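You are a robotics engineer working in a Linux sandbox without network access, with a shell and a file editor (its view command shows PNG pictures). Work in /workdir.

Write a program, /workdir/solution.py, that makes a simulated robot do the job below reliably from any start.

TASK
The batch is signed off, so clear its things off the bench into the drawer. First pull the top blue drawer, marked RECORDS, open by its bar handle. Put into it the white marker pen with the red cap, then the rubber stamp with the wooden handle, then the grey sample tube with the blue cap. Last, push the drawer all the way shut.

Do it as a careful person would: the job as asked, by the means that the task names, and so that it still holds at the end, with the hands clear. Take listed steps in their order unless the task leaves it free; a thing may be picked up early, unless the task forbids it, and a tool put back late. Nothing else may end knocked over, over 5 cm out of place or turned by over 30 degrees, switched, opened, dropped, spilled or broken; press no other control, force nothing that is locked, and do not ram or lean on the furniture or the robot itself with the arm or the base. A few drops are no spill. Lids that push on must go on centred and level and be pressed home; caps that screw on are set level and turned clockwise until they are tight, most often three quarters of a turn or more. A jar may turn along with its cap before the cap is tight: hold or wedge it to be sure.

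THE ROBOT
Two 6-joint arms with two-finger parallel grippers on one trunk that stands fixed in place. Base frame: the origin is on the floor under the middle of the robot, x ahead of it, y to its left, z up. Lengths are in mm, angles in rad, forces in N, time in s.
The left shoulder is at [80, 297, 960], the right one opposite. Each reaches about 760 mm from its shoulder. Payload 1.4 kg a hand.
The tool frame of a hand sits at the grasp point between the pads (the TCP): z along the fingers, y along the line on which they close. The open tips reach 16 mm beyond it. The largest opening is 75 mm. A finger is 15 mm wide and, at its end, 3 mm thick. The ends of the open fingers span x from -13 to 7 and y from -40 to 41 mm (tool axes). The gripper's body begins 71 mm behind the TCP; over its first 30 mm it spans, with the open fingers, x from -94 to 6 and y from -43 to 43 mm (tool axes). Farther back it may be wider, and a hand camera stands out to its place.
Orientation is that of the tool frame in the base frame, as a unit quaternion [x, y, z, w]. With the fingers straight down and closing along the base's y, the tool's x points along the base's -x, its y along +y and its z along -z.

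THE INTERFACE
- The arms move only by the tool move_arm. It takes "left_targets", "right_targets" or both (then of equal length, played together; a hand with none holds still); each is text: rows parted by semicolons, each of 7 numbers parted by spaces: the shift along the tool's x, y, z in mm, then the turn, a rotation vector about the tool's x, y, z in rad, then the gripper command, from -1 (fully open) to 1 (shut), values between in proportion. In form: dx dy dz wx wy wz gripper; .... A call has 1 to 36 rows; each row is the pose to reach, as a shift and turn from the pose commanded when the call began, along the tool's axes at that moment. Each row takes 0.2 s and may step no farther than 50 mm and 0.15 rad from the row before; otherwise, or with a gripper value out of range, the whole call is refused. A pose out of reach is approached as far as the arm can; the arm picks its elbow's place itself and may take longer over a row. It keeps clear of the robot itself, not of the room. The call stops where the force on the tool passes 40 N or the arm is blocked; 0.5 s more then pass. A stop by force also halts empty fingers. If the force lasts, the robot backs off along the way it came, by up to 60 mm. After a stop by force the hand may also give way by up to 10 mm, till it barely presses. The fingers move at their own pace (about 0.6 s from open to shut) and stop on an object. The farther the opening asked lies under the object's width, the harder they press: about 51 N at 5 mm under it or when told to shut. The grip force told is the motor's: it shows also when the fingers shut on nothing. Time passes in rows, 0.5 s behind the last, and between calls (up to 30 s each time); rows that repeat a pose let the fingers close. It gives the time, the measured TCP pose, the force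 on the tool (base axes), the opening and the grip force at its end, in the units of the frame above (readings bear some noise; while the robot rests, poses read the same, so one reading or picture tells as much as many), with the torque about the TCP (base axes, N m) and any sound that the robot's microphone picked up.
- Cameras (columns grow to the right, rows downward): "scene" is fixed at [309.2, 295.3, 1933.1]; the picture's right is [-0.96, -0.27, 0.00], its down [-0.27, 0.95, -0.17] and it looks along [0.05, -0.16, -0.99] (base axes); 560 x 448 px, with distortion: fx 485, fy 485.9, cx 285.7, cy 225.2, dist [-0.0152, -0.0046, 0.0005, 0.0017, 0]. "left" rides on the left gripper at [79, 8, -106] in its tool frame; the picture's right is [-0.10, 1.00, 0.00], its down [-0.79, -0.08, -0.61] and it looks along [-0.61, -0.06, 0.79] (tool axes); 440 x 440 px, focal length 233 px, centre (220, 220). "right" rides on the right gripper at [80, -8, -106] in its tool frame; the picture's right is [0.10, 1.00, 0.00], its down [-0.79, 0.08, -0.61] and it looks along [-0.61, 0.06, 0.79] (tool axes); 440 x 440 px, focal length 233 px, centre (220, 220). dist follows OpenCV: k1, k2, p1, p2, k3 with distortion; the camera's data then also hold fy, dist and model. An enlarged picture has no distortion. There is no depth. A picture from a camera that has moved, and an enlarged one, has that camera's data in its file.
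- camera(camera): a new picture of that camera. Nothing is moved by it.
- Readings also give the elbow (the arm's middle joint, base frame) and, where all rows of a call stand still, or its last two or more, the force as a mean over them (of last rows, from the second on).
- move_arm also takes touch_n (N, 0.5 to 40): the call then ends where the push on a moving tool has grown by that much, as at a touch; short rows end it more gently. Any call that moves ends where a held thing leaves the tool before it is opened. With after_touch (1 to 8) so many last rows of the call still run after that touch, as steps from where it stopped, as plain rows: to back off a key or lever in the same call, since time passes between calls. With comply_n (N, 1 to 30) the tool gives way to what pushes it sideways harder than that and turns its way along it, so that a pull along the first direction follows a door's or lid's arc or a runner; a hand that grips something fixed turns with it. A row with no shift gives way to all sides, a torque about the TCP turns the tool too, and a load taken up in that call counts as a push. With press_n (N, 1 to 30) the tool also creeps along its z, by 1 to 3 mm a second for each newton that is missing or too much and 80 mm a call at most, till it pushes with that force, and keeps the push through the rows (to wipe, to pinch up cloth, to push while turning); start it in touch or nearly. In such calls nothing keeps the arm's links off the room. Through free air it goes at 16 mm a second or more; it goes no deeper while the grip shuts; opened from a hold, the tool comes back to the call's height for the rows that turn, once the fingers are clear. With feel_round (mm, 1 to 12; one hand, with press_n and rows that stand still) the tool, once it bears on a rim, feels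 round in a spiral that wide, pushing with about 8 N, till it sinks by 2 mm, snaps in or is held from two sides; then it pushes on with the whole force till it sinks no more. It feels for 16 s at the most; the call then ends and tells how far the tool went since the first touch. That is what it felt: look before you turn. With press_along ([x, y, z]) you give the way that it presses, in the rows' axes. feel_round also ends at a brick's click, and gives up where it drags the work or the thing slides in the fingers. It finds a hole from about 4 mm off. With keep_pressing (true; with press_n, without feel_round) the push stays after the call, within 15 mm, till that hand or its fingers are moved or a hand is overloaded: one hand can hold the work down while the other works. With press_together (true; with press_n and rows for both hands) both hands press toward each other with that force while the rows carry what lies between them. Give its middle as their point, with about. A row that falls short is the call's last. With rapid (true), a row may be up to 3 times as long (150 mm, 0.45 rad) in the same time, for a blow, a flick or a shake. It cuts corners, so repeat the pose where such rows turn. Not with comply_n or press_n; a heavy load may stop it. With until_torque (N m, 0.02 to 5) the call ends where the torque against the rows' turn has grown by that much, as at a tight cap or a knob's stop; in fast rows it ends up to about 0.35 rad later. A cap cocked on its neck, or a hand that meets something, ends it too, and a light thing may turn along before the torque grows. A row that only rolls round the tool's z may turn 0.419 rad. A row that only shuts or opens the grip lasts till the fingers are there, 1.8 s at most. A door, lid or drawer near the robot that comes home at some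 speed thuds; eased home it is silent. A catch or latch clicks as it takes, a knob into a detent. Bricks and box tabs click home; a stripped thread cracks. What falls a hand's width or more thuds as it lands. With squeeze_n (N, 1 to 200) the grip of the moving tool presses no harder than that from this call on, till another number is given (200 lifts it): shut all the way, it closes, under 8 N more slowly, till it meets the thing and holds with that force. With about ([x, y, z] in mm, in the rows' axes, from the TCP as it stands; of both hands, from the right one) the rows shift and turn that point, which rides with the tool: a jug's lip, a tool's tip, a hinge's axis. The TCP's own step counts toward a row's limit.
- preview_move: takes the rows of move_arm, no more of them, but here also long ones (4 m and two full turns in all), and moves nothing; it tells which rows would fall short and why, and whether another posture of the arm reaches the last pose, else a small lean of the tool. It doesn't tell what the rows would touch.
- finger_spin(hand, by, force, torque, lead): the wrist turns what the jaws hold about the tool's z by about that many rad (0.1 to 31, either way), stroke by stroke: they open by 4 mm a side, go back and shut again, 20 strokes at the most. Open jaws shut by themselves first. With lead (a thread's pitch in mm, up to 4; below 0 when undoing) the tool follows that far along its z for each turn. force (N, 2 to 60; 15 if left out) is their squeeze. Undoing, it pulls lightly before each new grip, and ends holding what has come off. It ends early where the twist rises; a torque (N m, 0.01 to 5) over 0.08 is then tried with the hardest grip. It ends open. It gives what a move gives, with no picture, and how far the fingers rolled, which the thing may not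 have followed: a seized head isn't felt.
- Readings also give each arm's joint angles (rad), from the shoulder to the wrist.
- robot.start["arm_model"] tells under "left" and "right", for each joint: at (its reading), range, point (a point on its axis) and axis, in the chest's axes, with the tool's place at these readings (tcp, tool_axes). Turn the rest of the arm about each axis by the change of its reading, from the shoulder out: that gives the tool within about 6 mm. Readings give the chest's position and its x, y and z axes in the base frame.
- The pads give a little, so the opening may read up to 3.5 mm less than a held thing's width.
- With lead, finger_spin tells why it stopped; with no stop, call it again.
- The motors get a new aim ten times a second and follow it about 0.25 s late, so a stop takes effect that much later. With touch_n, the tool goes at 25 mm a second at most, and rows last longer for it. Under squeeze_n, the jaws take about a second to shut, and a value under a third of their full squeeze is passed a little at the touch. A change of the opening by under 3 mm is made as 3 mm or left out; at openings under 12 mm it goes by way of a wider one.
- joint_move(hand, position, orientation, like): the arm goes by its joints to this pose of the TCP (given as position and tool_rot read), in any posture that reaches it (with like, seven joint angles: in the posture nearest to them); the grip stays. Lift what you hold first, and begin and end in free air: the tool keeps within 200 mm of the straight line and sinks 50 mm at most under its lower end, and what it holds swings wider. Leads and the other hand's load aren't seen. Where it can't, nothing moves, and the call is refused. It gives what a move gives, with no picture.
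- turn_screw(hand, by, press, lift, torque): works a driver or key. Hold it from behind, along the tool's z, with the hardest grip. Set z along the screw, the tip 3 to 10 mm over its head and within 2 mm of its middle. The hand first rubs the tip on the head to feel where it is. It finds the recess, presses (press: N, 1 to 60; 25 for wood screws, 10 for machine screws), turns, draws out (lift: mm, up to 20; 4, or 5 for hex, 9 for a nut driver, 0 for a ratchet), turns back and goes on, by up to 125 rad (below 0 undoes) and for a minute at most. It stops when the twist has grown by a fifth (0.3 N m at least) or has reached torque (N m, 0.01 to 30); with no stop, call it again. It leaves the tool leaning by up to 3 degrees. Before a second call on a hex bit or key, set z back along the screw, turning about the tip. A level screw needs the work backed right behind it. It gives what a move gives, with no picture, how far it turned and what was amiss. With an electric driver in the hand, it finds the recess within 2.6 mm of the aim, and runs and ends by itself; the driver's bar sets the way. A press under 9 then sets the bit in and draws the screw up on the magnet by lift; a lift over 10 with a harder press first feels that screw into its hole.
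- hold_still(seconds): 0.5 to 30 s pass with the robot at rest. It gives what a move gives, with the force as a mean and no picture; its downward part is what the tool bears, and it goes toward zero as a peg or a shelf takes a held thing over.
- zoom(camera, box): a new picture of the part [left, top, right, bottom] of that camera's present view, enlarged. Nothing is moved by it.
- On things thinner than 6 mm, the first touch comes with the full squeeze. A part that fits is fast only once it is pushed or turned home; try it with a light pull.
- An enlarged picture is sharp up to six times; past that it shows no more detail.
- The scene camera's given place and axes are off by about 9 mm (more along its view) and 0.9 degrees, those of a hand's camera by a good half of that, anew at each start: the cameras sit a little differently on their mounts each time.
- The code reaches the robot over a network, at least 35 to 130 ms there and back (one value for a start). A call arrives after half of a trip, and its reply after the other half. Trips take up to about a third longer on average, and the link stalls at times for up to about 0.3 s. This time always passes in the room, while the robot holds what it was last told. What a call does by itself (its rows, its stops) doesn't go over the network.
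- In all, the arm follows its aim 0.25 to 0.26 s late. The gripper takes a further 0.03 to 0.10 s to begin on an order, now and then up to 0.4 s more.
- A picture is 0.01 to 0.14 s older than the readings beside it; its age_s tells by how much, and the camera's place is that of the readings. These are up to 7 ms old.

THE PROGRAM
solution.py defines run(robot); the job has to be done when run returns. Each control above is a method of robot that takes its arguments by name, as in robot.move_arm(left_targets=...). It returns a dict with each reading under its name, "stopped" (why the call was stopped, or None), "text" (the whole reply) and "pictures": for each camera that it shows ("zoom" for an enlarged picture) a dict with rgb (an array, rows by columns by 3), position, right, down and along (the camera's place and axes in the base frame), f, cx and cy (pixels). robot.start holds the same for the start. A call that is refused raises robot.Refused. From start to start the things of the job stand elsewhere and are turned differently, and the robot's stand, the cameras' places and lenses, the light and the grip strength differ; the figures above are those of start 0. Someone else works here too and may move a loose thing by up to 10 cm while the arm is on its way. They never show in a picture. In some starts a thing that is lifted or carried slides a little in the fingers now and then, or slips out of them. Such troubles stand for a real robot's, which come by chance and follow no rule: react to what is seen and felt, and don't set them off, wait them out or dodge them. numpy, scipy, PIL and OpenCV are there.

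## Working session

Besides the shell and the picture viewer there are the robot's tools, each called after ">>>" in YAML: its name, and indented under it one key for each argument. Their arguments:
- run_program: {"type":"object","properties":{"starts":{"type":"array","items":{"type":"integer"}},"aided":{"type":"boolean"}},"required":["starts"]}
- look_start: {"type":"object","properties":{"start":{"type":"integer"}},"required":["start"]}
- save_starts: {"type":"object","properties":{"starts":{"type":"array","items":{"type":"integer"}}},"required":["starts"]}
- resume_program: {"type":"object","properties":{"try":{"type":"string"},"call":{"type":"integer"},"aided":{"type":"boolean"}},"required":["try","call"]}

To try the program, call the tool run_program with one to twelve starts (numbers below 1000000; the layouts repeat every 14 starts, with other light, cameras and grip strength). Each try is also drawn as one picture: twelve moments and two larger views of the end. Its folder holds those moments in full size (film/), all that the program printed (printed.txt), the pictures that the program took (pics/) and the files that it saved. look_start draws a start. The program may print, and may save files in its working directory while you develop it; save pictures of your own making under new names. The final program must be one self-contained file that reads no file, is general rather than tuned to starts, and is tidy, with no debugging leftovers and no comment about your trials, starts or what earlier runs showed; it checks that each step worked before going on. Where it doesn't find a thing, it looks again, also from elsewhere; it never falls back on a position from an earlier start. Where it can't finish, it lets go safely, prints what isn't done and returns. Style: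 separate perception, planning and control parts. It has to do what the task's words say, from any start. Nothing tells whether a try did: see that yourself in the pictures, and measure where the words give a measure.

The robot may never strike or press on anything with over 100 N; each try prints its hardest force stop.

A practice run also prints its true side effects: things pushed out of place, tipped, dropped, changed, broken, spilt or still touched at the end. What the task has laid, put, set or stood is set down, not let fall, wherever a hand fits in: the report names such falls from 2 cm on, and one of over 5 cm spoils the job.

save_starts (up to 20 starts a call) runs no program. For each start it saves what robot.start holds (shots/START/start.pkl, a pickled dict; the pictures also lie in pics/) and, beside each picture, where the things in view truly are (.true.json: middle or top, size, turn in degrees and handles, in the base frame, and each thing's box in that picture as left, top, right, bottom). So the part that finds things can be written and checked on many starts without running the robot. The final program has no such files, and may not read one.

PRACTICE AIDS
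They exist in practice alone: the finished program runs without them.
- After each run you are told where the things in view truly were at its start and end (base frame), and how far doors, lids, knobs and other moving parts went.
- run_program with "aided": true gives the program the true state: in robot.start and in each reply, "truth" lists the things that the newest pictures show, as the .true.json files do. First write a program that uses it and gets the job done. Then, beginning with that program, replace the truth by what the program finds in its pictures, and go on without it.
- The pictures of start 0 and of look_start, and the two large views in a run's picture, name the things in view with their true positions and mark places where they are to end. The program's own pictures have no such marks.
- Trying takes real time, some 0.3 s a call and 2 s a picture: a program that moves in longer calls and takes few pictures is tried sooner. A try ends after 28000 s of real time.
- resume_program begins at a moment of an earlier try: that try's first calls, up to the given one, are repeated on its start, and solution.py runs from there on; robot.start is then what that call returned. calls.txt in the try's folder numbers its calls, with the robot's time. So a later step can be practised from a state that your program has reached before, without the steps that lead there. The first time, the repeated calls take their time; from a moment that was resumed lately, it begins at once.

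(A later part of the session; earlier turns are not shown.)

View /workdir/runs/012_start0/film.png

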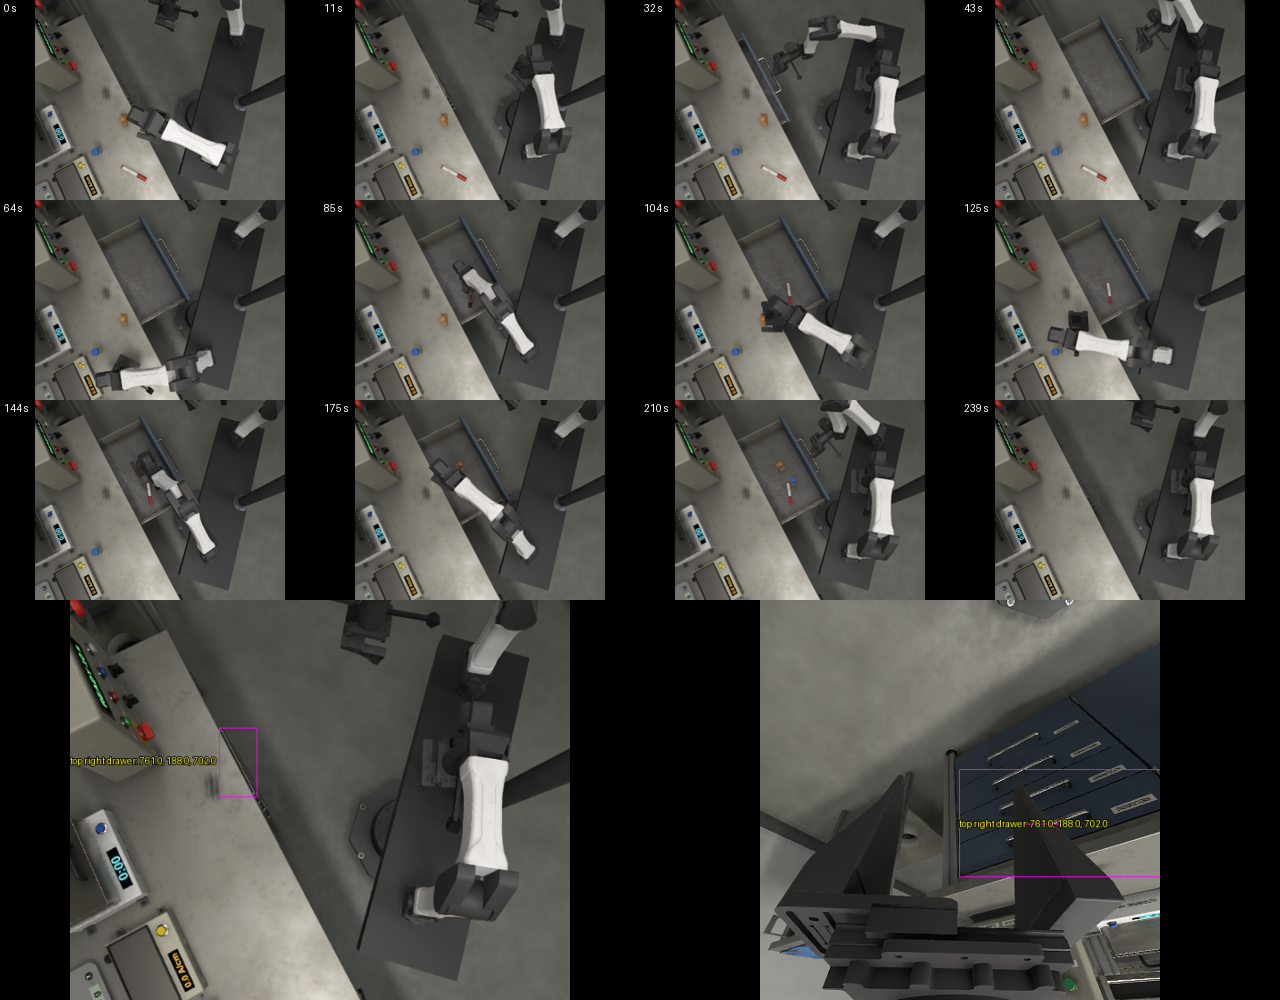

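```bash
cd /workdir && cut -c1-170 runs/012_start0/log.txt
```

```text
survey()->None  [2.0s]
 look_from_above((marker pen,rubber stamp,sample tube))->None  [0.4s]
  #1 marker pen [396. 492. 859.] h169 c12 e0.0
  #2 rubber stamp [514. 262. 875.] h112 c6 e0.0
  #3 sample tube [584. 439. 898.] h-1 c2 e0.0
find_drawer()->None  [0.7s]
 go(left,arr)->True [ 380.   30. 1003.] lag[-2.9  0.2 -5.3] gap75.1 t6 [0.0s]
 #4 bars [607.2  81.9   0. ] c9 e1.2 jump[-12.6  -2.5   3.7]
open_drawer()->None  [2.3s]
 plan_pull([<<run_path>.Hand object at 0x)->right 340.0 [ 0.9  0.1 -0.3] [ 0.9  0.3 -0.4] [0.7s]
 park(left)->None  [0.1s]
  go(left,arr)->True [ 105.   38. 1000.] lag[-1.4  3.5 -0.4] gap75.1 t14 [0.0s]
 come_to_bar(right,0,[150, 125, 100, 75])->True  [0.0s]
  go(right,arr)->True [516. -29. 788.] lag[-2.6 -1.5 -2.5] gap75.1 t19 [0.0s]
 sight_bar(right)->True  [0.3s]
  #5 bars [609.2  79.8   0. ] c4 e2.8 jump[22.8 11.7 18.9]
 plan_pull([<<run_path>.Hand object at 0x)->right 340.0 [ 0.9  0.  -0.3] [ 0.9  0.1 -0.4] [0.5s]
 come_to_bar(right,0,[70, 55.0])->True  [0.0s]
  go(right,arr)->True [558.  40. 764.] lag[ 0.9  0.4 -0.2] gap75.1 t21 [0.0s]
 sight_bar(right)->True  [0.4s]
  #6 bars [606.4  82.9   0. ] c3 e1.0 jump[-1.6 -0.6  0.4]
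 grip_bar(right,0)->True  [0.2s]
  glide([586.  68. 751.])->True lag[ 0.3 -0.2 -0.1] gap45.9 t26 [0.0s]
  settle()->None lag[ 0.3 -0.2 -0.1] gap45.9 t26 [0.0s]
  sight_bar(right)->True  [0.2s]
   #7 bars [607.3  82.    0. ] c2 e0.2 jump[ 0.3 -1.7 -1.2]
  glide([604.  86. 742.])->True lag[-0.   0.2  2. ] gap45.9 t28 [0.0s]
  settle(3)->None lag[-0.   0.2  2. ] gap45.9 t28 [0.0s]
  shut(40)->None lag[1.6 0.5 2.5] gap11.8 t30 [0.0s]
 slide_drawer(right,340.0,20.0)->True opening 337.3 lag[12.1 -8.  -4. ] gap11.8 t37 [0.0s]
 glide([ 342. -198.  762.])->True lag[-3.6 -0.5 -0.5] gap45.9 t42 [0.0s]
stow(marker pen)->None  [3.8s]
 look_from_above(<generator object Job.stow.<lo)->None  [0.3s]
  #8 marker pen [396. 492. 859.] h169 c13 e0.0
  #9 rubber stamp [514. 262. 875.] h111 c4 e0.0
  #10 sample tube [584. 439. 898.] h-2 c2 e0.0
 move_once(marker pen)->None  [3.5s]
  park(right)->None  [0.1s]
   go(right,arr)->True [ 325. -346. 1002.] lag[-0.9  0.6  2.4] gap74.7 t48 [0.0s]
  confirm(left,marker pen)->True  [0.7s]
   look_over(left,arr,marker pen,arr)->True  [0.7s]
    go(left,arr)->True [296. 278. 954.] lag[ 0.4 -0.7 -4.2] gap75.1 t53 [0.0s]
    look(left,marker pen)->True  [0.6s]
     #11 rubber stamp [514. 263. 875.] h110 c4 e1.3 jump[-12.1 -12.6  -0.7]
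     #11 marker pen [397. 494. 859.] h168 c3 e0.8 jump[ 0.4 -1.3 -4.5]
  choose_move(left,marker pen)->(G(marker pen s8.5 gap75 tilt0),plan_landing_in_drawer)  [0.6s]
  line_up(left,G(marker pen s8.5 gap75 tilt0))->True  [0.6s]
   go(left,arr)->True [396. 497. 911.] lag[2.  1.7 0.1] gap75.1 t58 [0.0s]
   look(left,marker pen)->True  [0.3s]
    #12 marker pen [395. 491. 859.] h173 c4 e2.1 jump[ 2.1 10.2 -4.7]
   glide([392. 491. 888.])->True lag[-0.5 -0.8 -2.4] gap75.1 t62 [0.0s]
   settle()->None lag[-1.9 -0.  -1.2] gap75.1 t65 [0.0s]
   look(left,marker pen)->True  [0.3s]
    #13 marker pen [396. 492. 859.] h173 c3 e0.3 jump[ 0.7 -0.1 -0.7]
  take(left,G(marker pen s8.5 gap75 tilt0))->True  [0.0s]
   glide([393. 493. 872.])->True lag[-0.9  0.4  0.5] gap75.1 t67 [0.0s]
   lower_onto([393. 493. 866.],12)->True lag[-0.1 -0.1  0.7] gap75.1 t72 [0.0s]
    glide([393. 493. 866.])->True lag[-1.5  0.   5.7] gap75.1 t68 [0.0s]
    glide([393. 493. 861.])->True lag[-1.7  0.  10.4] gap75.1 t69 [0.0s]
    glide([393. 493. 856.])->True lag[-1.4  0.2 15.8] gap75.1 t71 [0.0s]
   shut(25)->None lag[-0.3 -0.5  0.8] gap15.9 t75 [0.0s]
   glide([393. 493. 901.])->True lag[ 0.  -1.1 -0.1] gap15.9 t77 [0.0s]
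  set_down(left,G(marker pen s8.5 gap75 tilt0),plan_landing_in_drawer)->True  [1.1s]
   glide([460.  77. 708.])->True lag[-0.3 -1.8  0.6] gap15.9 t87 [0.0s]
   lower_onto([460.  77. 693.],30)->True lag[0.4 0.2 0.4] gap15.9 t90 [0.0s]
    glide([460.  77. 693.])->True lag[ 3.5 -4.3  6.6] gap15.9 t88 [0.0s]
    glide([460.  77. 688.])->True lag[ 3.3 -4.1 11.2] gap15.9 t90 [0.0s]
  glide([462.  73. 744.])->True lag[-2.8  3.5 -2.1] gap75.1 t94 [0.0s]
  look(left,marker pen)->True  [0.3s]
   #14 marker pen [464.  71. 686.] h119 c4 e0.3 jump[1.4 0.9 1.7]
stow(rubber stamp)->None  [3.5s]
 look_from_above(<generator object Job.stow.<lo)->None  [0.1s]
  #15 rubber stamp [514. 262. 875.] h110 c4 e0.0
  #16 sample tube [584. 439. 898.] h-1 c2 e0.0
 move_once(rubber stamp)->None  [3.3s]
  park(right)->None  [0.0s]
  confirm(left,rubber stamp)->True  [0.5s]
   look_over(left,arr,rubber stamp,arr)->True  [0.5s]
    go(left,arr)->True [410.  99. 932.] lag[-4.3  3.5 -0.9] gap75.1 t99 [0.0s]
    look(left,rubber stamp)->True  [0.4s]
     #17 rubber stamp [515. 264. 875.] h-67 c5 e3.3 jump[ -4.2 -12.9  -1.3]
  choose_move(left,rubber stamp)->(G(rubber stamp s7.8 gap75 tilt42),plan_landing_in_drawer)  [0.4s]
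  line_up(left,G(rubber stamp s7.8 gap75 tilt42))->False  [0.6s]
   go(left,arr)->True [484. 251. 943.] lag[-1.1  0.3 -0.6] gap75.1 t104 [0.1s]
   look(left,rubber stamp)->True  [0.5s]
    #18 sample tube [584. 439. 898.] h-32 c2 e0.9 jump[-8.8  0.3 -5. ]
    #18 rubber stamp [518. 261. 875.] h112 c8 e5.8 jump[12.6  4.2 -2.8]
  glide([461. 246. 963.])->True lag[-3.8  0.8 -3.4] gap75.1 t106 [0.0s]
  choose_move(left,rubber stamp)->(G(rubber stamp s7.8 gap75 tilt42),plan_landing_in_drawer)  [0.5s]
  line_up(left,G(rubber stamp s7.8 gap75 tilt42))->True  [0.7s]
   go(left,arr)->True [509. 293. 942.] lag[-0.4  0.1 -1.7] gap75.1 t114 [0.1s]
   look(left,rubber stamp)->True  [0.3s]
    #19 rubber stamp [515. 262. 875.] h112 c4 e0.4 jump[-1.1 -2.9 -0.9]
   glide([510. 279. 927.])->True lag[-0.3 -0.2 -1.4] gap75.1 t118 [0.0s]
   settle()->None lag[-0.3 -0.2 -1.4] gap75.1 t118 [0.0s]
   look(left,rubber stamp)->True  [0.3s]
    #20 rubber stamp [515. 260. 875.] h112 c6 e1.0 jump[ 0.2  0.7 -2.5]
  take(left,G(rubber stamp s7.8 gap75 tilt42))->True  [0.0s]
   glide([514. 263. 910.])->True lag[-0.4 -0.1 -1.3] gap75.1 t120 [0.0s]
   settle(2)->None lag[-0.4 -0.1 -1.3] gap75.1 t120 [0.0s]
   shut(25)->None lag[-1.1 -0.8 -5.4] gap30.0 t123 [0.0s]
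   glide([512. 272. 945.])->True lag[-1.3  0.2 -3.1] gap30.0 t125 [0.0s]
  set_down(left,G(rubber stamp s7.8 gap75 tilt42),plan_landing_in_drawer)->True  [0.2s]
   glide([539. -77. 752.])->True lag[-4.9  1.9 -4.4] gap30.0 t133 [0.0s]
   lower_onto([539. -77. 737.],30)->True lag[ 0.3 -0.3  0.7] gap30.0 t138 [0.0s]
    glide([539. -77. 737.])->True lag[-2.  -0.5  0.1] gap30.0 t134 [0.0s]
    glide([539. -77. 732.])->True lag[ 0.7 -2.7  4.8] gap30.0 t135 [0.0s]
    glide([539. -77. 727.])->True lag[ 2.9 -4.6  8.9] gap30.0 t136 [0.0s]
    glide([539. -77. 722.])->True lag[ 5.1 -6.4 14.1] gap30.0 t138 [0.0s]
  glide([519. -64. 769.])->True lag[-2.1  0.7 -5.2] gap74.7 t142 [0.0s]
  look(left,rubber stamp)->True  [0.3s]
   #21 rubber stamp [546. -85. 702.] h150 c3 e0.5 jump[ 3.5 -2.6  4. ]
stow(sample tube)->None  [2.0s]
 look_from_above(<generator object Job.stow.<lo)->None  [0.1s]
  #22 sample tube [584. 439. 898.] h-33 c2 e0.0
 move_once(sample tube)->None  [1.9s]
  park(right)->None  [0.0s]
  confirm(left,sample tube)->True  [0.4s]
   look_over(left,arr,sample tube,arr)->True  [0.4s]
    go(left,arr)->True [ 487.  265. 1061.] lag[0.4 0.2 1.8] gap74.7 t148 [0.1s]
    look(left,sample tube)->True  [0.2s]
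     #23 sample tube [584. 439. 898.] h-37 c3 e0.4 jump[ 1.9 -3.4  0.5]
  choose_move(left,sample tube)->(G(sample tube s8.1 gap75 tilt35),plan_landing_in_drawer)  [0.3s]
  line_up(left,G(sample tube s8.1 gap75 tilt35))->True  [0.7s]
   go(left,arr)->True [564. 420. 975.] lag[0.8 1.  1.1] gap74.7 t153 [0.1s]
   look(left,sample tube)->True  [0.3s]
    #24 sample tube [584. 438. 898.] h-20 c7 e1.4 jump[-7.9  3.4 -6.1]
   glide([576. 424. 955.])->True lag[-0.7 -1.   0.9] gap74.7 t156 [0.0s]
   settle()->None lag[-0.2  1.   1.1] gap74.7 t160 [0.0s]
   look(left,sample tube)->True  [0.2s]
    #25 sample tube [585. 440. 898.] h-20 c5 e0.5 jump[ 3.5  1.1 -0.6]
  take(left,G(sample tube s8.1 gap75 tilt35))->True  [0.0s]
   glide([584. 437. 937.])->True lag[ 4.1 -0.1  5.2] gap74.7 t162 [0.0s]
   settle(2)->None lag[ 0.4 -0.  -1.1] gap74.7 t165 [0.0s]
   shut(25)->None lag[ 0.2 -0.3 -0.7] gap31.1 t168 [0.0s]
   glide([580. 430. 972.])->True lag[-1.3 -2.2 -6.7] gap31.1 t170 [0.0s]
  set_down(left,G(sample tube s8.1 gap75 tilt35),plan_landing_in_drawer)->True  [0.2s]
   glide([431.   1. 779.])->True lag[-3.2  0.4 -1.7] gap31.1 t180 [0.0s]
   lower_onto([431.   1. 764.],30)->True lag[ 0.3 -1.1  0.7] gap31.1 t185 [0.0s]
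    glide([431.   1. 764.])->True lag[-1.6 -0.6  0.9] gap31.1 t181 [0.0s]
    glide([431.   1. 759.])->True lag[-0.1 -2.1  5.8] gap31.1 t182 [0.0s]
    glide([431.   1. 754.])->True lag[ 1.7 -5.  10.3] gap31.1 t183 [0.0s]
    glide([431.   1. 749.])->True lag[ 5.3 -8.9 15.5] gap31.1 t184 [0.0s]
  glide([432.  20. 800.])->True lag[-3.5  1.7 -2.3] gap75.1 t189 [0.0s]
  look(left,sample tube)->True  [0.2s]
   #26 sample tube [437. -11. 726.] h-168 c5 e1.7 jump[-5.7 -6.8  9.6]
shut_drawer()->None  [1.2s]
 park(left)->None  [0.1s]
  go(left,arr)->True [ 106.   37. 1000.] lag[-1.   2.7  0.2] gap75.1 t194 [0.1s]
 regain_bar(right)->None  [0.0s]
  come_to_bar(right,337.3,[55.0, 45.0])->True  [0.0s]
   go(right,arr)->True [ 329. -190.  764.] lag[-4.6  0.3 -2. ] gap74.7 t198 [0.0s]
  grip_bar(right,337.3)->True  [0.0s]
   glide([ 349. -171.  754.])->True lag[ 1.7 -0.2 -0.2] gap45.9 t202 [0.0s]
   settle()->None lag[ 1.3  0.5 -0.9] gap45.9 t205 [0.0s]
   glide([ 363. -151.  742.])->True lag[ 1.6 -0.6 -1.4] gap45.9 t207 [0.0s]
   settle(3)->None lag[ 1.6 -0.6 -1.4] gap45.9 t207 [0.0s]
   shut(40)->None lag[ 1.5 -0.5 -4.6] gap11.8 t210 [0.0s]
 slide_drawer(right,30,14.0)->True opening 32.3 lag[-9.1  5.7  1. ] gap11.8 t221 [0.0s]
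 push_home(right)->True opening -2.6 lag[0. 0. 0.] gap11.8 t226 [0.0s]
  glide([613.  94. 742.],3.5)->True lag[-15.7   3.3   1.5] gap11.8 t224 [0.0s]
   SOUND ['heard: thud']
  glide([618. 100. 742.],3.5)->False lag[0. 0. 0.] gap11.8 t226 [0.0s]
   STOP stopped in row 3 (right hand): the force on the tool passed its limit at 40 N (the readings are from after the stop); the commanded pose is now the measured one [
 glide([565.  55. 760.])->True lag[-1.3  0.3 -5.8] gap45.9 t230 [0.0s]
 park(right)->None  [1.0s]
  go(right,arr)->True [ 318. -245. 1002.] lag[-7.4  7.7  1.8] gap74.7 t239 [1.0s]
left errors [ 1.4  1.3 -1.6 -2.2 -2.1 -2.3] [1.2 8.4 3.1] mount [ 3.   4.2 -4.5]
right errors [ 1.9 -0.2 -0.9  0.3  1.6  0.3] [-4.2 15.3  0.4] mount [-0.6 -0.6  2.6]
```

>>> run_program:
  starts: [15,16,17,18,19,20]

```text
start 15: the program ran to its end; ended at 258 s after 159 calls; force stops 0; side effects: none; picture: runs/013_start15/film.png
truly, at the start (base frame, mm): top right drawer middle [761.0, 188.0, 702.0], slid to 0.0 (shut 0.0, open 400.0); marker pen middle [291.0, 528.0, 859.0], turned 7.0 degrees; rubber stamp middle [525.0, 200.0, 889.0], turned 76.0 degrees; short tool tube middle [409.0, 494.0, 897.0], turned 16.0 degrees; tube cap middle [409.0, 494.0, 940.0], turned 16.0 degrees; pulse key middle [616.0, 510.0, 909.0], slid to -0.0 (shut 0.0, open 4.0)
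truly, at the end (base frame, mm): top right drawer middle [761.0, 188.0, 702.0], slid to 0.0 (shut 0.0, open 400.0); marker pen middle [689.0, 265.0, 686.0], turned -62.0 degrees; rubber stamp middle [803.0, 181.0, 716.0], turned 88.0 degrees; short tool tube middle [582.0, 299.0, 724.0], turned 58.0 degrees
truly, parts that move: top right drawer slides from 0 (shut) to 400 (open) mm: 0 at the start, 0 to 334.3 on the way, 0 at the end; pulse key slides from 0 (shut) to 4 (open) mm: -0 at the start, -0 to -0 on the way, -0 at the end; main switch turns from 0 (shut) to 90 (open) degrees: 90 at the start, 90 to 90 on the way, 90 at the end; time dial turns from 0 (shut) to 120 (open) degrees: 0 at the start, 0 to 0 on the way, 0 at the end; second right drawer slides from 0 (shut) to 400 (open) mm: 0 at the start, 0 to 0 on the way, 0 at the end; start key slides from 0 (shut) to 4 (open) mm: -0 at the start, -0 to -0 on the way, -0 at the end; stop key slides from 0 (shut) to 4 (open) mm: -0 at the start, -0 to -0 on the way, -0 at the end; clamp switch turns from 0 (shut) to 60 (open) degrees: 0 at the start, 0 to 0 on the way, 0 at the end
The marker pen, the rubber stamp and the sample tube are in the drawer, and it is shut.

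start 16: the program ran to its end; ended at 232 s after 145 calls; force stops 0; side effects: none; picture: runs/013_start16/film.png
truly, at the start (base frame, mm): top right drawer middle [761.0, 188.0, 702.0], slid to 0.0 (shut 0.0, open 400.0); marker pen middle [372.0, 485.0, 859.0], turned 174.0 degrees; rubber stamp middle [476.0, 353.0, 889.0], turned 142.0 degrees; short tool tube middle [523.0, 269.0, 897.0], turned 48.0 degrees; tube cap middle [523.0, 269.0, 940.0], turned 48.0 degrees
truly, at the end (base frame, mm): top right drawer middle [761.0, 188.0, 702.0], slid to 0.0 (shut 0.0, open 400.0); short tool tube middle [796.0, 115.0, 724.0], turned 52.0 degrees
truly, parts that move: top right drawer slides from 0 (shut) to 400 (open) mm: 0 at the start, 0 to 332.2 on the way, 0 at the end; start key slides from 0 (shut) to 4 (open) mm: -0 at the start, -0 to -0 on the way, -0 at the end; main switch turns from 0 (shut) to 90 (open) degrees: 90 at the start, 90 to 90 on the way, 90 at the end; stop key slides from 0 (shut) to 4 (open) mm: -0 at the start, -0 to -0 on the way, -0 at the end; time dial turns from 0 (shut) to 120 (open) degrees: 0 at the start, 0 to 0 on the way, 0 at the end; reference key slides from 0 (shut) to 4 (open) mm: -0 at the start, -0 to -0 on the way, -0 at the end; second right drawer slides from 0 (shut) to 400 (open) mm: 0 at the start, 0 to 0 on the way, 0 at the end; clamp switch turns from 0 (shut) to 60 (open) degrees: 0 at the start, 0 to 0 on the way, 0 at the end
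The marker pen, the rubber stamp and the sample tube are in the drawer, and it is shut.

start 17: the program ran to its end; ended at 240 s after 207 calls; force stops 0; side effects: none; picture: runs/013_start17/film.png
truly, at the start (base frame, mm): top right drawer middle [832.0, 188.0, 702.0], slid to 0.0 (shut 0.0, open 400.0); marker pen middle [381.0, 421.0, 859.0], turned -171.0 degrees; rubber stamp middle [524.0, 392.0, 889.0], turned 30.0 degrees; short tool tube middle [525.0, 322.0, 897.0], turned 136.0 degrees; tube cap middle [525.0, 322.0, 940.0], turned 136.0 degrees
truly, at the end (base frame, mm): top right drawer middle [599.0, -44.0, 702.0], slid to 328.6 (shut 0.0, open 400.0); marker pen middle [381.0, 421.0, 859.0], turned -171.0 degrees; top right drawer top [627.0, -17.0, 677.0], turned -45.0 degrees; rubber stamp middle [524.0, 392.0, 889.0], turned 30.0 degrees; short tool tube middle [525.0, 322.0, 897.0], turned 136.0 degrees; tube cap middle [525.0, 322.0, 940.0], turned 136.0 degrees; pulse key middle [687.0, 510.0, 909.0], slid to -0.0 (shut 0.0, open 4.0); tool pallet middle [488.0, 785.0, 870.0], turned -45.0 degrees; long sample mill middle [544.0, 771.0, 919.0], turned 15.0 degrees; short sample mill middle [502.0, 813.0, 899.0], turned -15.0 degrees
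truly, parts that move: top right drawer slides from 0 (shut) to 400 (open) mm: 0 at the start, 0 to 328.6 on the way, 328.6 at the end; main switch turns from 0 (shut) to 90 (open) degrees: 90 at the start, 90 to 90 on the way, 90 at the end; time dial turns from 0 (shut) to 120 (open) degrees: 0 at the start, 0 to 0 on the way, 0 at the end; second right drawer slides from 0 (shut) to 400 (open) mm: 0 at the start, 0 to 0 on the way, 0 at the end; start key slides from 0 (shut) to 4 (open) mm: -0 at the start, -0 to -0 on the way, -0 at the end; stop key slides from 0 (shut) to 4 (open) mm: -0 at the start, -0 to -0 on the way, -0 at the end; clamp switch turns from 0 (shut) to 60 (open) degrees: 0 at the start, 0 to 0 on the way, 0 at the end; third right drawer slides from 0 (shut) to 400 (open) mm: 0 at the start, 0 to 0 on the way, 0 at the end
Stopped, as the marker pen cannot be brought into the drawer. Not done: put the marker pen into the drawer; put the rubber stamp into the drawer; put the sample tube into the drawer; shut the drawer.

start 18: the program ran to its end; ended at 255 s after 165 calls; force stops 1, the hardest at 40 N; side effects: none; picture: runs/013_start18/film.png
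truly, at the start (base frame, mm): top right drawer middle [761.0, 188.0, 702.0], slid to 0.0 (shut 0.0, open 400.0); marker pen middle [334.0, 500.0, 859.0], turned -104.0 degrees; rubber stamp middle [467.0, 434.0, 889.0], turned -82.0 degrees; short tool tube middle [407.0, 391.0, 897.0], turned -168.0 degrees; tube cap middle [407.0, 391.0, 940.0], turned -168.0 degrees; pulse key middle [616.0, 510.0, 909.0], slid to -0.0 (shut 0.0, open 4.0)
truly, at the end (base frame, mm): top right drawer middle [761.0, 188.0, 702.0], slid to 0.2 (shut 0.0, open 400.0); marker pen middle [622.0, 243.0, 686.0], turned 164.0 degrees; rubber stamp middle [741.0, 176.0, 716.0], turned -122.0 degrees; short tool tube middle [646.0, 319.0, 724.0], turned 126.0 degrees
truly, parts that move: top right drawer slides from 0 (shut) to 400 (open) mm: 0 at the start, 0 to 334.4 on the way, 0.2 at the end; pulse key slides from 0 (shut) to 4 (open) mm: -0 at the start, -0 to -0 on the way, -0 at the end; start key slides from 0 (shut) to 4 (open) mm: -0 at the start, -0 to -0 on the way, -0 at the end; main switch turns from 0 (shut) to 90 (open) degrees: 90 at the start, 90 to 90 on the way, 90 at the end; time dial turns from 0 (shut) to 120 (open) degrees: 0 at the start, 0 to 0 on the way, 0 at the end; second right drawer slides from 0 (shut) to 400 (open) mm: 0 at the start, 0 to 0 on the way, 0 at the end; clamp switch turns from 0 (shut) to 60 (open) degrees: 0 at the start, 0 to 0 on the way, 0 at the end; stop key slides from 0 (shut) to 4 (open) mm: -0 at the start, -0 to -0 on the way, -0 at the end
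The marker pen, the rubber stamp and the sample tube are in the drawer, and it is shut.

start 19: the program ran to its end; ended at 246 s after 172 calls; force stops 0; side effects: none; picture: runs/013_start19/film.png
truly, at the start (base frame, mm): top right drawer middle [832.0, 118.0, 702.0], slid to 0.0 (shut 0.0, open 400.0); marker pen middle [464.0, 328.0, 859.0], turned 21.0 degrees; rubber stamp middle [607.0, 243.0, 889.0], turned 125.0 degrees; short tool tube middle [549.0, 381.0, 897.0], turned -134.0 degrees; tube cap middle [549.0, 381.0, 940.0], turned -134.0 degrees
truly, at the end (base frame, mm): top right drawer middle [832.0, 118.0, 702.0], slid to 0.0 (shut 0.0, open 400.0); marker pen middle [734.0, 193.0, 685.0], turned -91.0 degrees; rubber stamp middle [845.0, 158.0, 716.0], turned 104.0 degrees; short tool tube middle [669.0, 233.0, 724.0], turned 171.0 degrees
truly, parts that move: top right drawer slides from 0 (shut) to 400 (open) mm: 0 at the start, 0 to 336.4 on the way, 0 at the end; start key slides from 0 (shut) to 4 (open) mm: -0 at the start, -0 to -0 on the way, -0 at the end; main switch turns from 0 (shut) to 90 (open) degrees: 90 at the start, 90 to 90 on the way, 90 at the end; time dial turns from 0 (shut) to 120 (open) degrees: 0 at the start, 0 to 0 on the way, 0 at the end; stop key slides from 0 (shut) to 4 (open) mm: -0 at the start, -0 to -0 on the way, -0 at the end; second right drawer slides from 0 (shut) to 400 (open) mm: 0 at the start, 0 to 0 on the way, 0 at the end; clamp switch turns from 0 (shut) to 60 (open) degrees: 0 at the start, 0 to 0 on the way, 0 at the end; reference key slides from 0 (shut) to 4 (open) mm: -0 at the start, -0 to -0 on the way, -0 at the end
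The marker pen, the rubber stamp and the sample tube are in the drawer, and it is shut.

start 20: the program ran to its end; ended at 232 s after 149 calls; force stops 0; side effects: none; picture: runs/013_start20/film.png
truly, at the start (base frame, mm): top right drawer middle [655.0, 721.0, 702.0], slid to 0.0 (shut 0.0, open 400.0); marker pen middle [213.0, 598.0, 859.0], turned -163.0 degrees; rubber stamp middle [409.0, 664.0, 889.0], turned 26.0 degrees; short tool tube middle [313.0, 649.0, 897.0], turned 155.0 degrees; tube cap middle [313.0, 649.0, 940.0], turned 155.0 degrees; pulse key middle [325.0, 846.0, 909.0], slid to -0.0 (shut 0.0, open 4.0); tool pallet middle [-10.0, 900.0, 870.0], turned 0.0 degrees
truly, at the end (base frame, mm): top right drawer middle [655.0, 721.0, 702.0], slid to 0.0 (shut 0.0, open 400.0); marker pen middle [576.0, 694.0, 686.0], turned 179.0 degrees; top right drawer top [655.0, 760.0, 677.0], turned 0.0 degrees; rubber stamp middle [736.0, 698.0, 716.0], turned -92.0 degrees; short tool tube middle [467.0, 647.0, 724.0], turned -151.0 degrees
truly, parts that move: top right drawer slides from 0 (shut) to 400 (open) mm: 0 at the start, 0 to 316.9 on the way, 0 at the end; pulse key slides from 0 (shut) to 4 (open) mm: -0 at the start, -0 to -0 on the way, -0 at the end; start key slides from 0 (shut) to 4 (open) mm: -0 at the start, -0 to -0 on the way, -0 at the end; main switch turns from 0 (shut) to 90 (open) degrees: 90 at the start, 90 to 90 on the way, 90 at the end; stop key slides from 0 (shut) to 4 (open) mm: -0 at the start, -0 to -0 on the way, -0 at the end; time dial turns from 0 (shut) to 120 (open) degrees: 0 at the start, 0 to 0 on the way, 0 at the end; second right drawer slides from 0 (shut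) to 400 (open) mm: 0 at the start, 0 to 0 on the way, 0 at the end; third right drawer slides from 0 (shut) to 400 (open) mm: 0 at the start, 0 to 0 on the way, 0 at the end
The marker pen, the rubber stamp and the sample tube are in the drawer, and it is shut.
```

```bash
cd /workdir; grep -n -A45 'stow(marker' runs/013_start17/log.txt | cut -c1-150; cat > dev/sum.sh <<'E'
#!/bin/bash
# dev/sum.sh RUNPREFIX : anomalies in each log
for d in /workdir/runs/$1*; do echo "== $(basename $d): $(grep -c 'move_once' $d/log.txt) moves; $(tail -n 1 $d/printed.txt | cut -c1-60)"
grep -nE 'STOP|SOUND|Traceback|Error|LYING|(take|set_down|confirm|line_up|go|grip_bar|slide_drawer|push_home|sight_bar|come_to_bar|lower_onto)\(.*->(False|EXC)|search\(|on_bench\)|->\(None' $d/log.txt | sed -E 's/\[[0-9.]+s\]$//; s/: +/: /; s/the readings are.*//' | cut -c1-${2:-130} | head -${3:-14}; done
E
chmod +x dev/sum.sh; dev/sum.sh 013 130 8
```

```text
32:stow(marker pen)->EXC  [38.3s]
33- look_from_above(<generator object Job.stow.<lo)->None  [0.2s]
34-  #9 marker pen [362. 401. 859.] h-172 c6 e0.0
35-  #10 rubber stamp [503. 371. 875.] h-151 c6 e0.0
36-  #11 sample tube [504. 301. 898.] h144 c1 e0.0
37- move_once(marker pen)->None  [3.6s]
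38-  park(right)->None  [0.0s]
39-   go(right,arr)->True [ 325. -346. 1003.] lag[-0.5  0.9  3. ] gap74.8 t48 [0.0s]
40-  confirm(left,marker pen)->True  [0.5s]
41-   look_over(left,arr,marker pen,arr)->True  [0.5s]
42-    go(left,arr)->True [ 285.  278. 1027.] lag[-0.4  1.  -0.5] gap75.0 t52 [0.0s]
43-    look(left,marker pen)->True  [0.4s]
44-     #12 sample tube [504. 302. 898.] h137 c2 e0.8 jump[-7.1  1.1 -9.4]
45-     #12 rubber stamp [503. 370. 875.] h-151 c2 e0.2 jump[ 2.3 -0.1 -2.8]
46-     #12 marker pen [365. 401. 859.] h-172 c7 e3.7 jump[  6.2  -4.6 -11.2]
47-  choose_move(left,marker pen)->(G(marker pen s8.2 gap75 tilt20),plan_landing_in_drawer)  [0.5s]
48-  line_up(left,G(marker pen s8.2 gap75 tilt20))->False  [0.5s]
49-   go(left,arr)->True [342. 398. 907.] lag[ 1.3  0.6 -1.7] gap75.0 t56 [0.0s]
50-   look(left,marker pen)->False  [0.5s]
51-    #13 rubber stamp [503. 371. 875.] h-152 c2 e0.1 jump[1.7 0.6 0.2]
52-  glide([332. 397. 929.])->True lag[ 0.2 -0.8  0.9] gap75.0 t59 [0.0s]
53-  choose_move(left,marker pen)->(G(marker pen s8.2 gap75 tilt20),plan_landing_in_drawer)  [0.5s]
54-  line_up(left,G(marker pen s8.2 gap75 tilt20))->False  [0.4s]
55-   go(left,arr)->True [340. 397. 906.] lag[-0.7 -0.7 -2.8] gap75.0 t61 [0.0s]
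56-   look(left,marker pen)->False  [0.4s]
57-    #14 rubber stamp [503. 370. 875.] h-152 c2 e0.1 jump[ 0.1  0.7 -0.2]
58-  glide([333. 397. 930.])->True lag[-0.3  0.2  1.3] gap75.0 t63 [0.0s]
59-  choose_move(left,marker pen)->(G(marker pen s8.2 gap75 tilt20),plan_landing_in_drawer)  [0.5s]
60-  line_up(left,G(marker pen s8.2 gap75 tilt20))->False  [0.5s]
61-   go(left,arr)->True [340. 397. 907.] lag[-0.6 -0.6 -2.1] gap75.0 t66 [0.0s]
62-   look(left,marker pen)->False  [0.5s]
63-    #15 rubber stamp [503. 371. 875.] h-151 c2 e0.1 jump[0.2 0.1 0.1]
64-  glide([333. 397. 930.])->True lag[ 0.3 -0.3  1.4] gap75.0 t68 [0.0s]
65- look_from_above(<generator object Job.stow.<lo)->None  [0.1s]
66-  #16 rubber stamp [503. 371. 875.] h-151 c7 e0.0
67-  #17 sample tube [504. 301. 898.] h144 c1 e0.0
68- move_once(marker pen)->None  [3.3s]
69-  park(right)->None  [0.0s]
70-  confirm(left,marker pen)->True  [0.4s]
71-   look_over(left,arr,marker pen,arr)->True  [0.4s]
72-    go(left,arr)->True [ 334.  395. 1028.] lag[-0.2 -0.2  2.9] gap75.0 t72 [0.0s]
73-    look(left,marker pen)->True  [0.4s]
74-     #18 sample tube [504. 301. 898.] h151 c1 e0.0 jump[ 1.4  0.4 -0.3]
75-     #18 rubber stamp [502. 371. 875.] h-151 c2 e0.1 jump[-1.3  0.4  1.8]
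76-     #18 marker pen [362. 400. 859.] h-171 c3 e0.3 jump[ 1.3  0.4 -2.1]
77-  choose_move(left,marker pen)->(G(marker pen s8.2 gap75 tilt20),plan_landing_in_drawer)  [0.5s]
== 013_start15: 4 moves; The marker pen, the rubber stamp and the sample tube are in 
47: line_up(left,G(marker pen s8.2 gap75 tilt20))->False  
52: line_up(left,G(marker pen s8.2 gap75 tilt20))->False  
57: line_up(left,G(marker pen s8.2 gap75 tilt20))->False  
186: SOUND ['heard: thud']
== 013_start16: 3 moves; The marker pen, the rubber stamp and the sample tube are in 
47: line_up(left,G(marker pen s8.6 gap75 tilt0))->False  
162: SOUND ['heard: thud']
== 013_start17: 10 moves; Stopped, as the marker pen cannot be brought into the drawer
48: line_up(left,G(marker pen s8.2 gap75 tilt20))->False  
54: line_up(left,G(marker pen s8.2 gap75 tilt20))->False  
60: line_up(left,G(marker pen s8.2 gap75 tilt20))->False  
78: line_up(left,G(marker pen s8.2 gap75 tilt20))->False  
84: line_up(left,G(marker pen s8.2 gap75 tilt20))->False  
90: line_up(left,G(marker pen s8.2 gap75 tilt20))->False  
108: line_up(left,G(marker pen s8.2 gap75 tilt20))->False  
114: line_up(left,G(marker pen s8.2 gap75 tilt20))->False  
== 013_start18: 4 moves; The marker pen, the rubber stamp and the sample tube are in 
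48: line_up(left,G(marker pen s8.6 gap75 tilt0))->False  
53: line_up(left,G(marker pen s8.6 gap75 tilt0))->False  
58: line_up(left,G(marker pen s8.6 gap75 tilt0))->False  
116: line_up(left,G(rubber stamp s8.3 gap75 tilt28))->False  
195: SOUND ['heard: thud']
197: STOP stopped in row 3 (right hand): the force on the tool passed its limit at 40 N (
== 013_start19: 4 moves; The marker pen, the rubber stamp and the sample tube are in 
48: line_up(left,G(marker pen s7.7 gap75 tilt12))->False  
53: line_up(left,G(marker pen s7.7 gap75 tilt12))->False  
58: line_up(left,G(marker pen s7.7 gap75 tilt12))->False  
194: SOUND ['heard: thud']
== 013_start20: 3 moves; The marker pen, the rubber stamp and the sample tube are in 
20: sight_bar(left)->False  
29: sight_bar(left)->False  
173: SOUND ['heard: thud']
```

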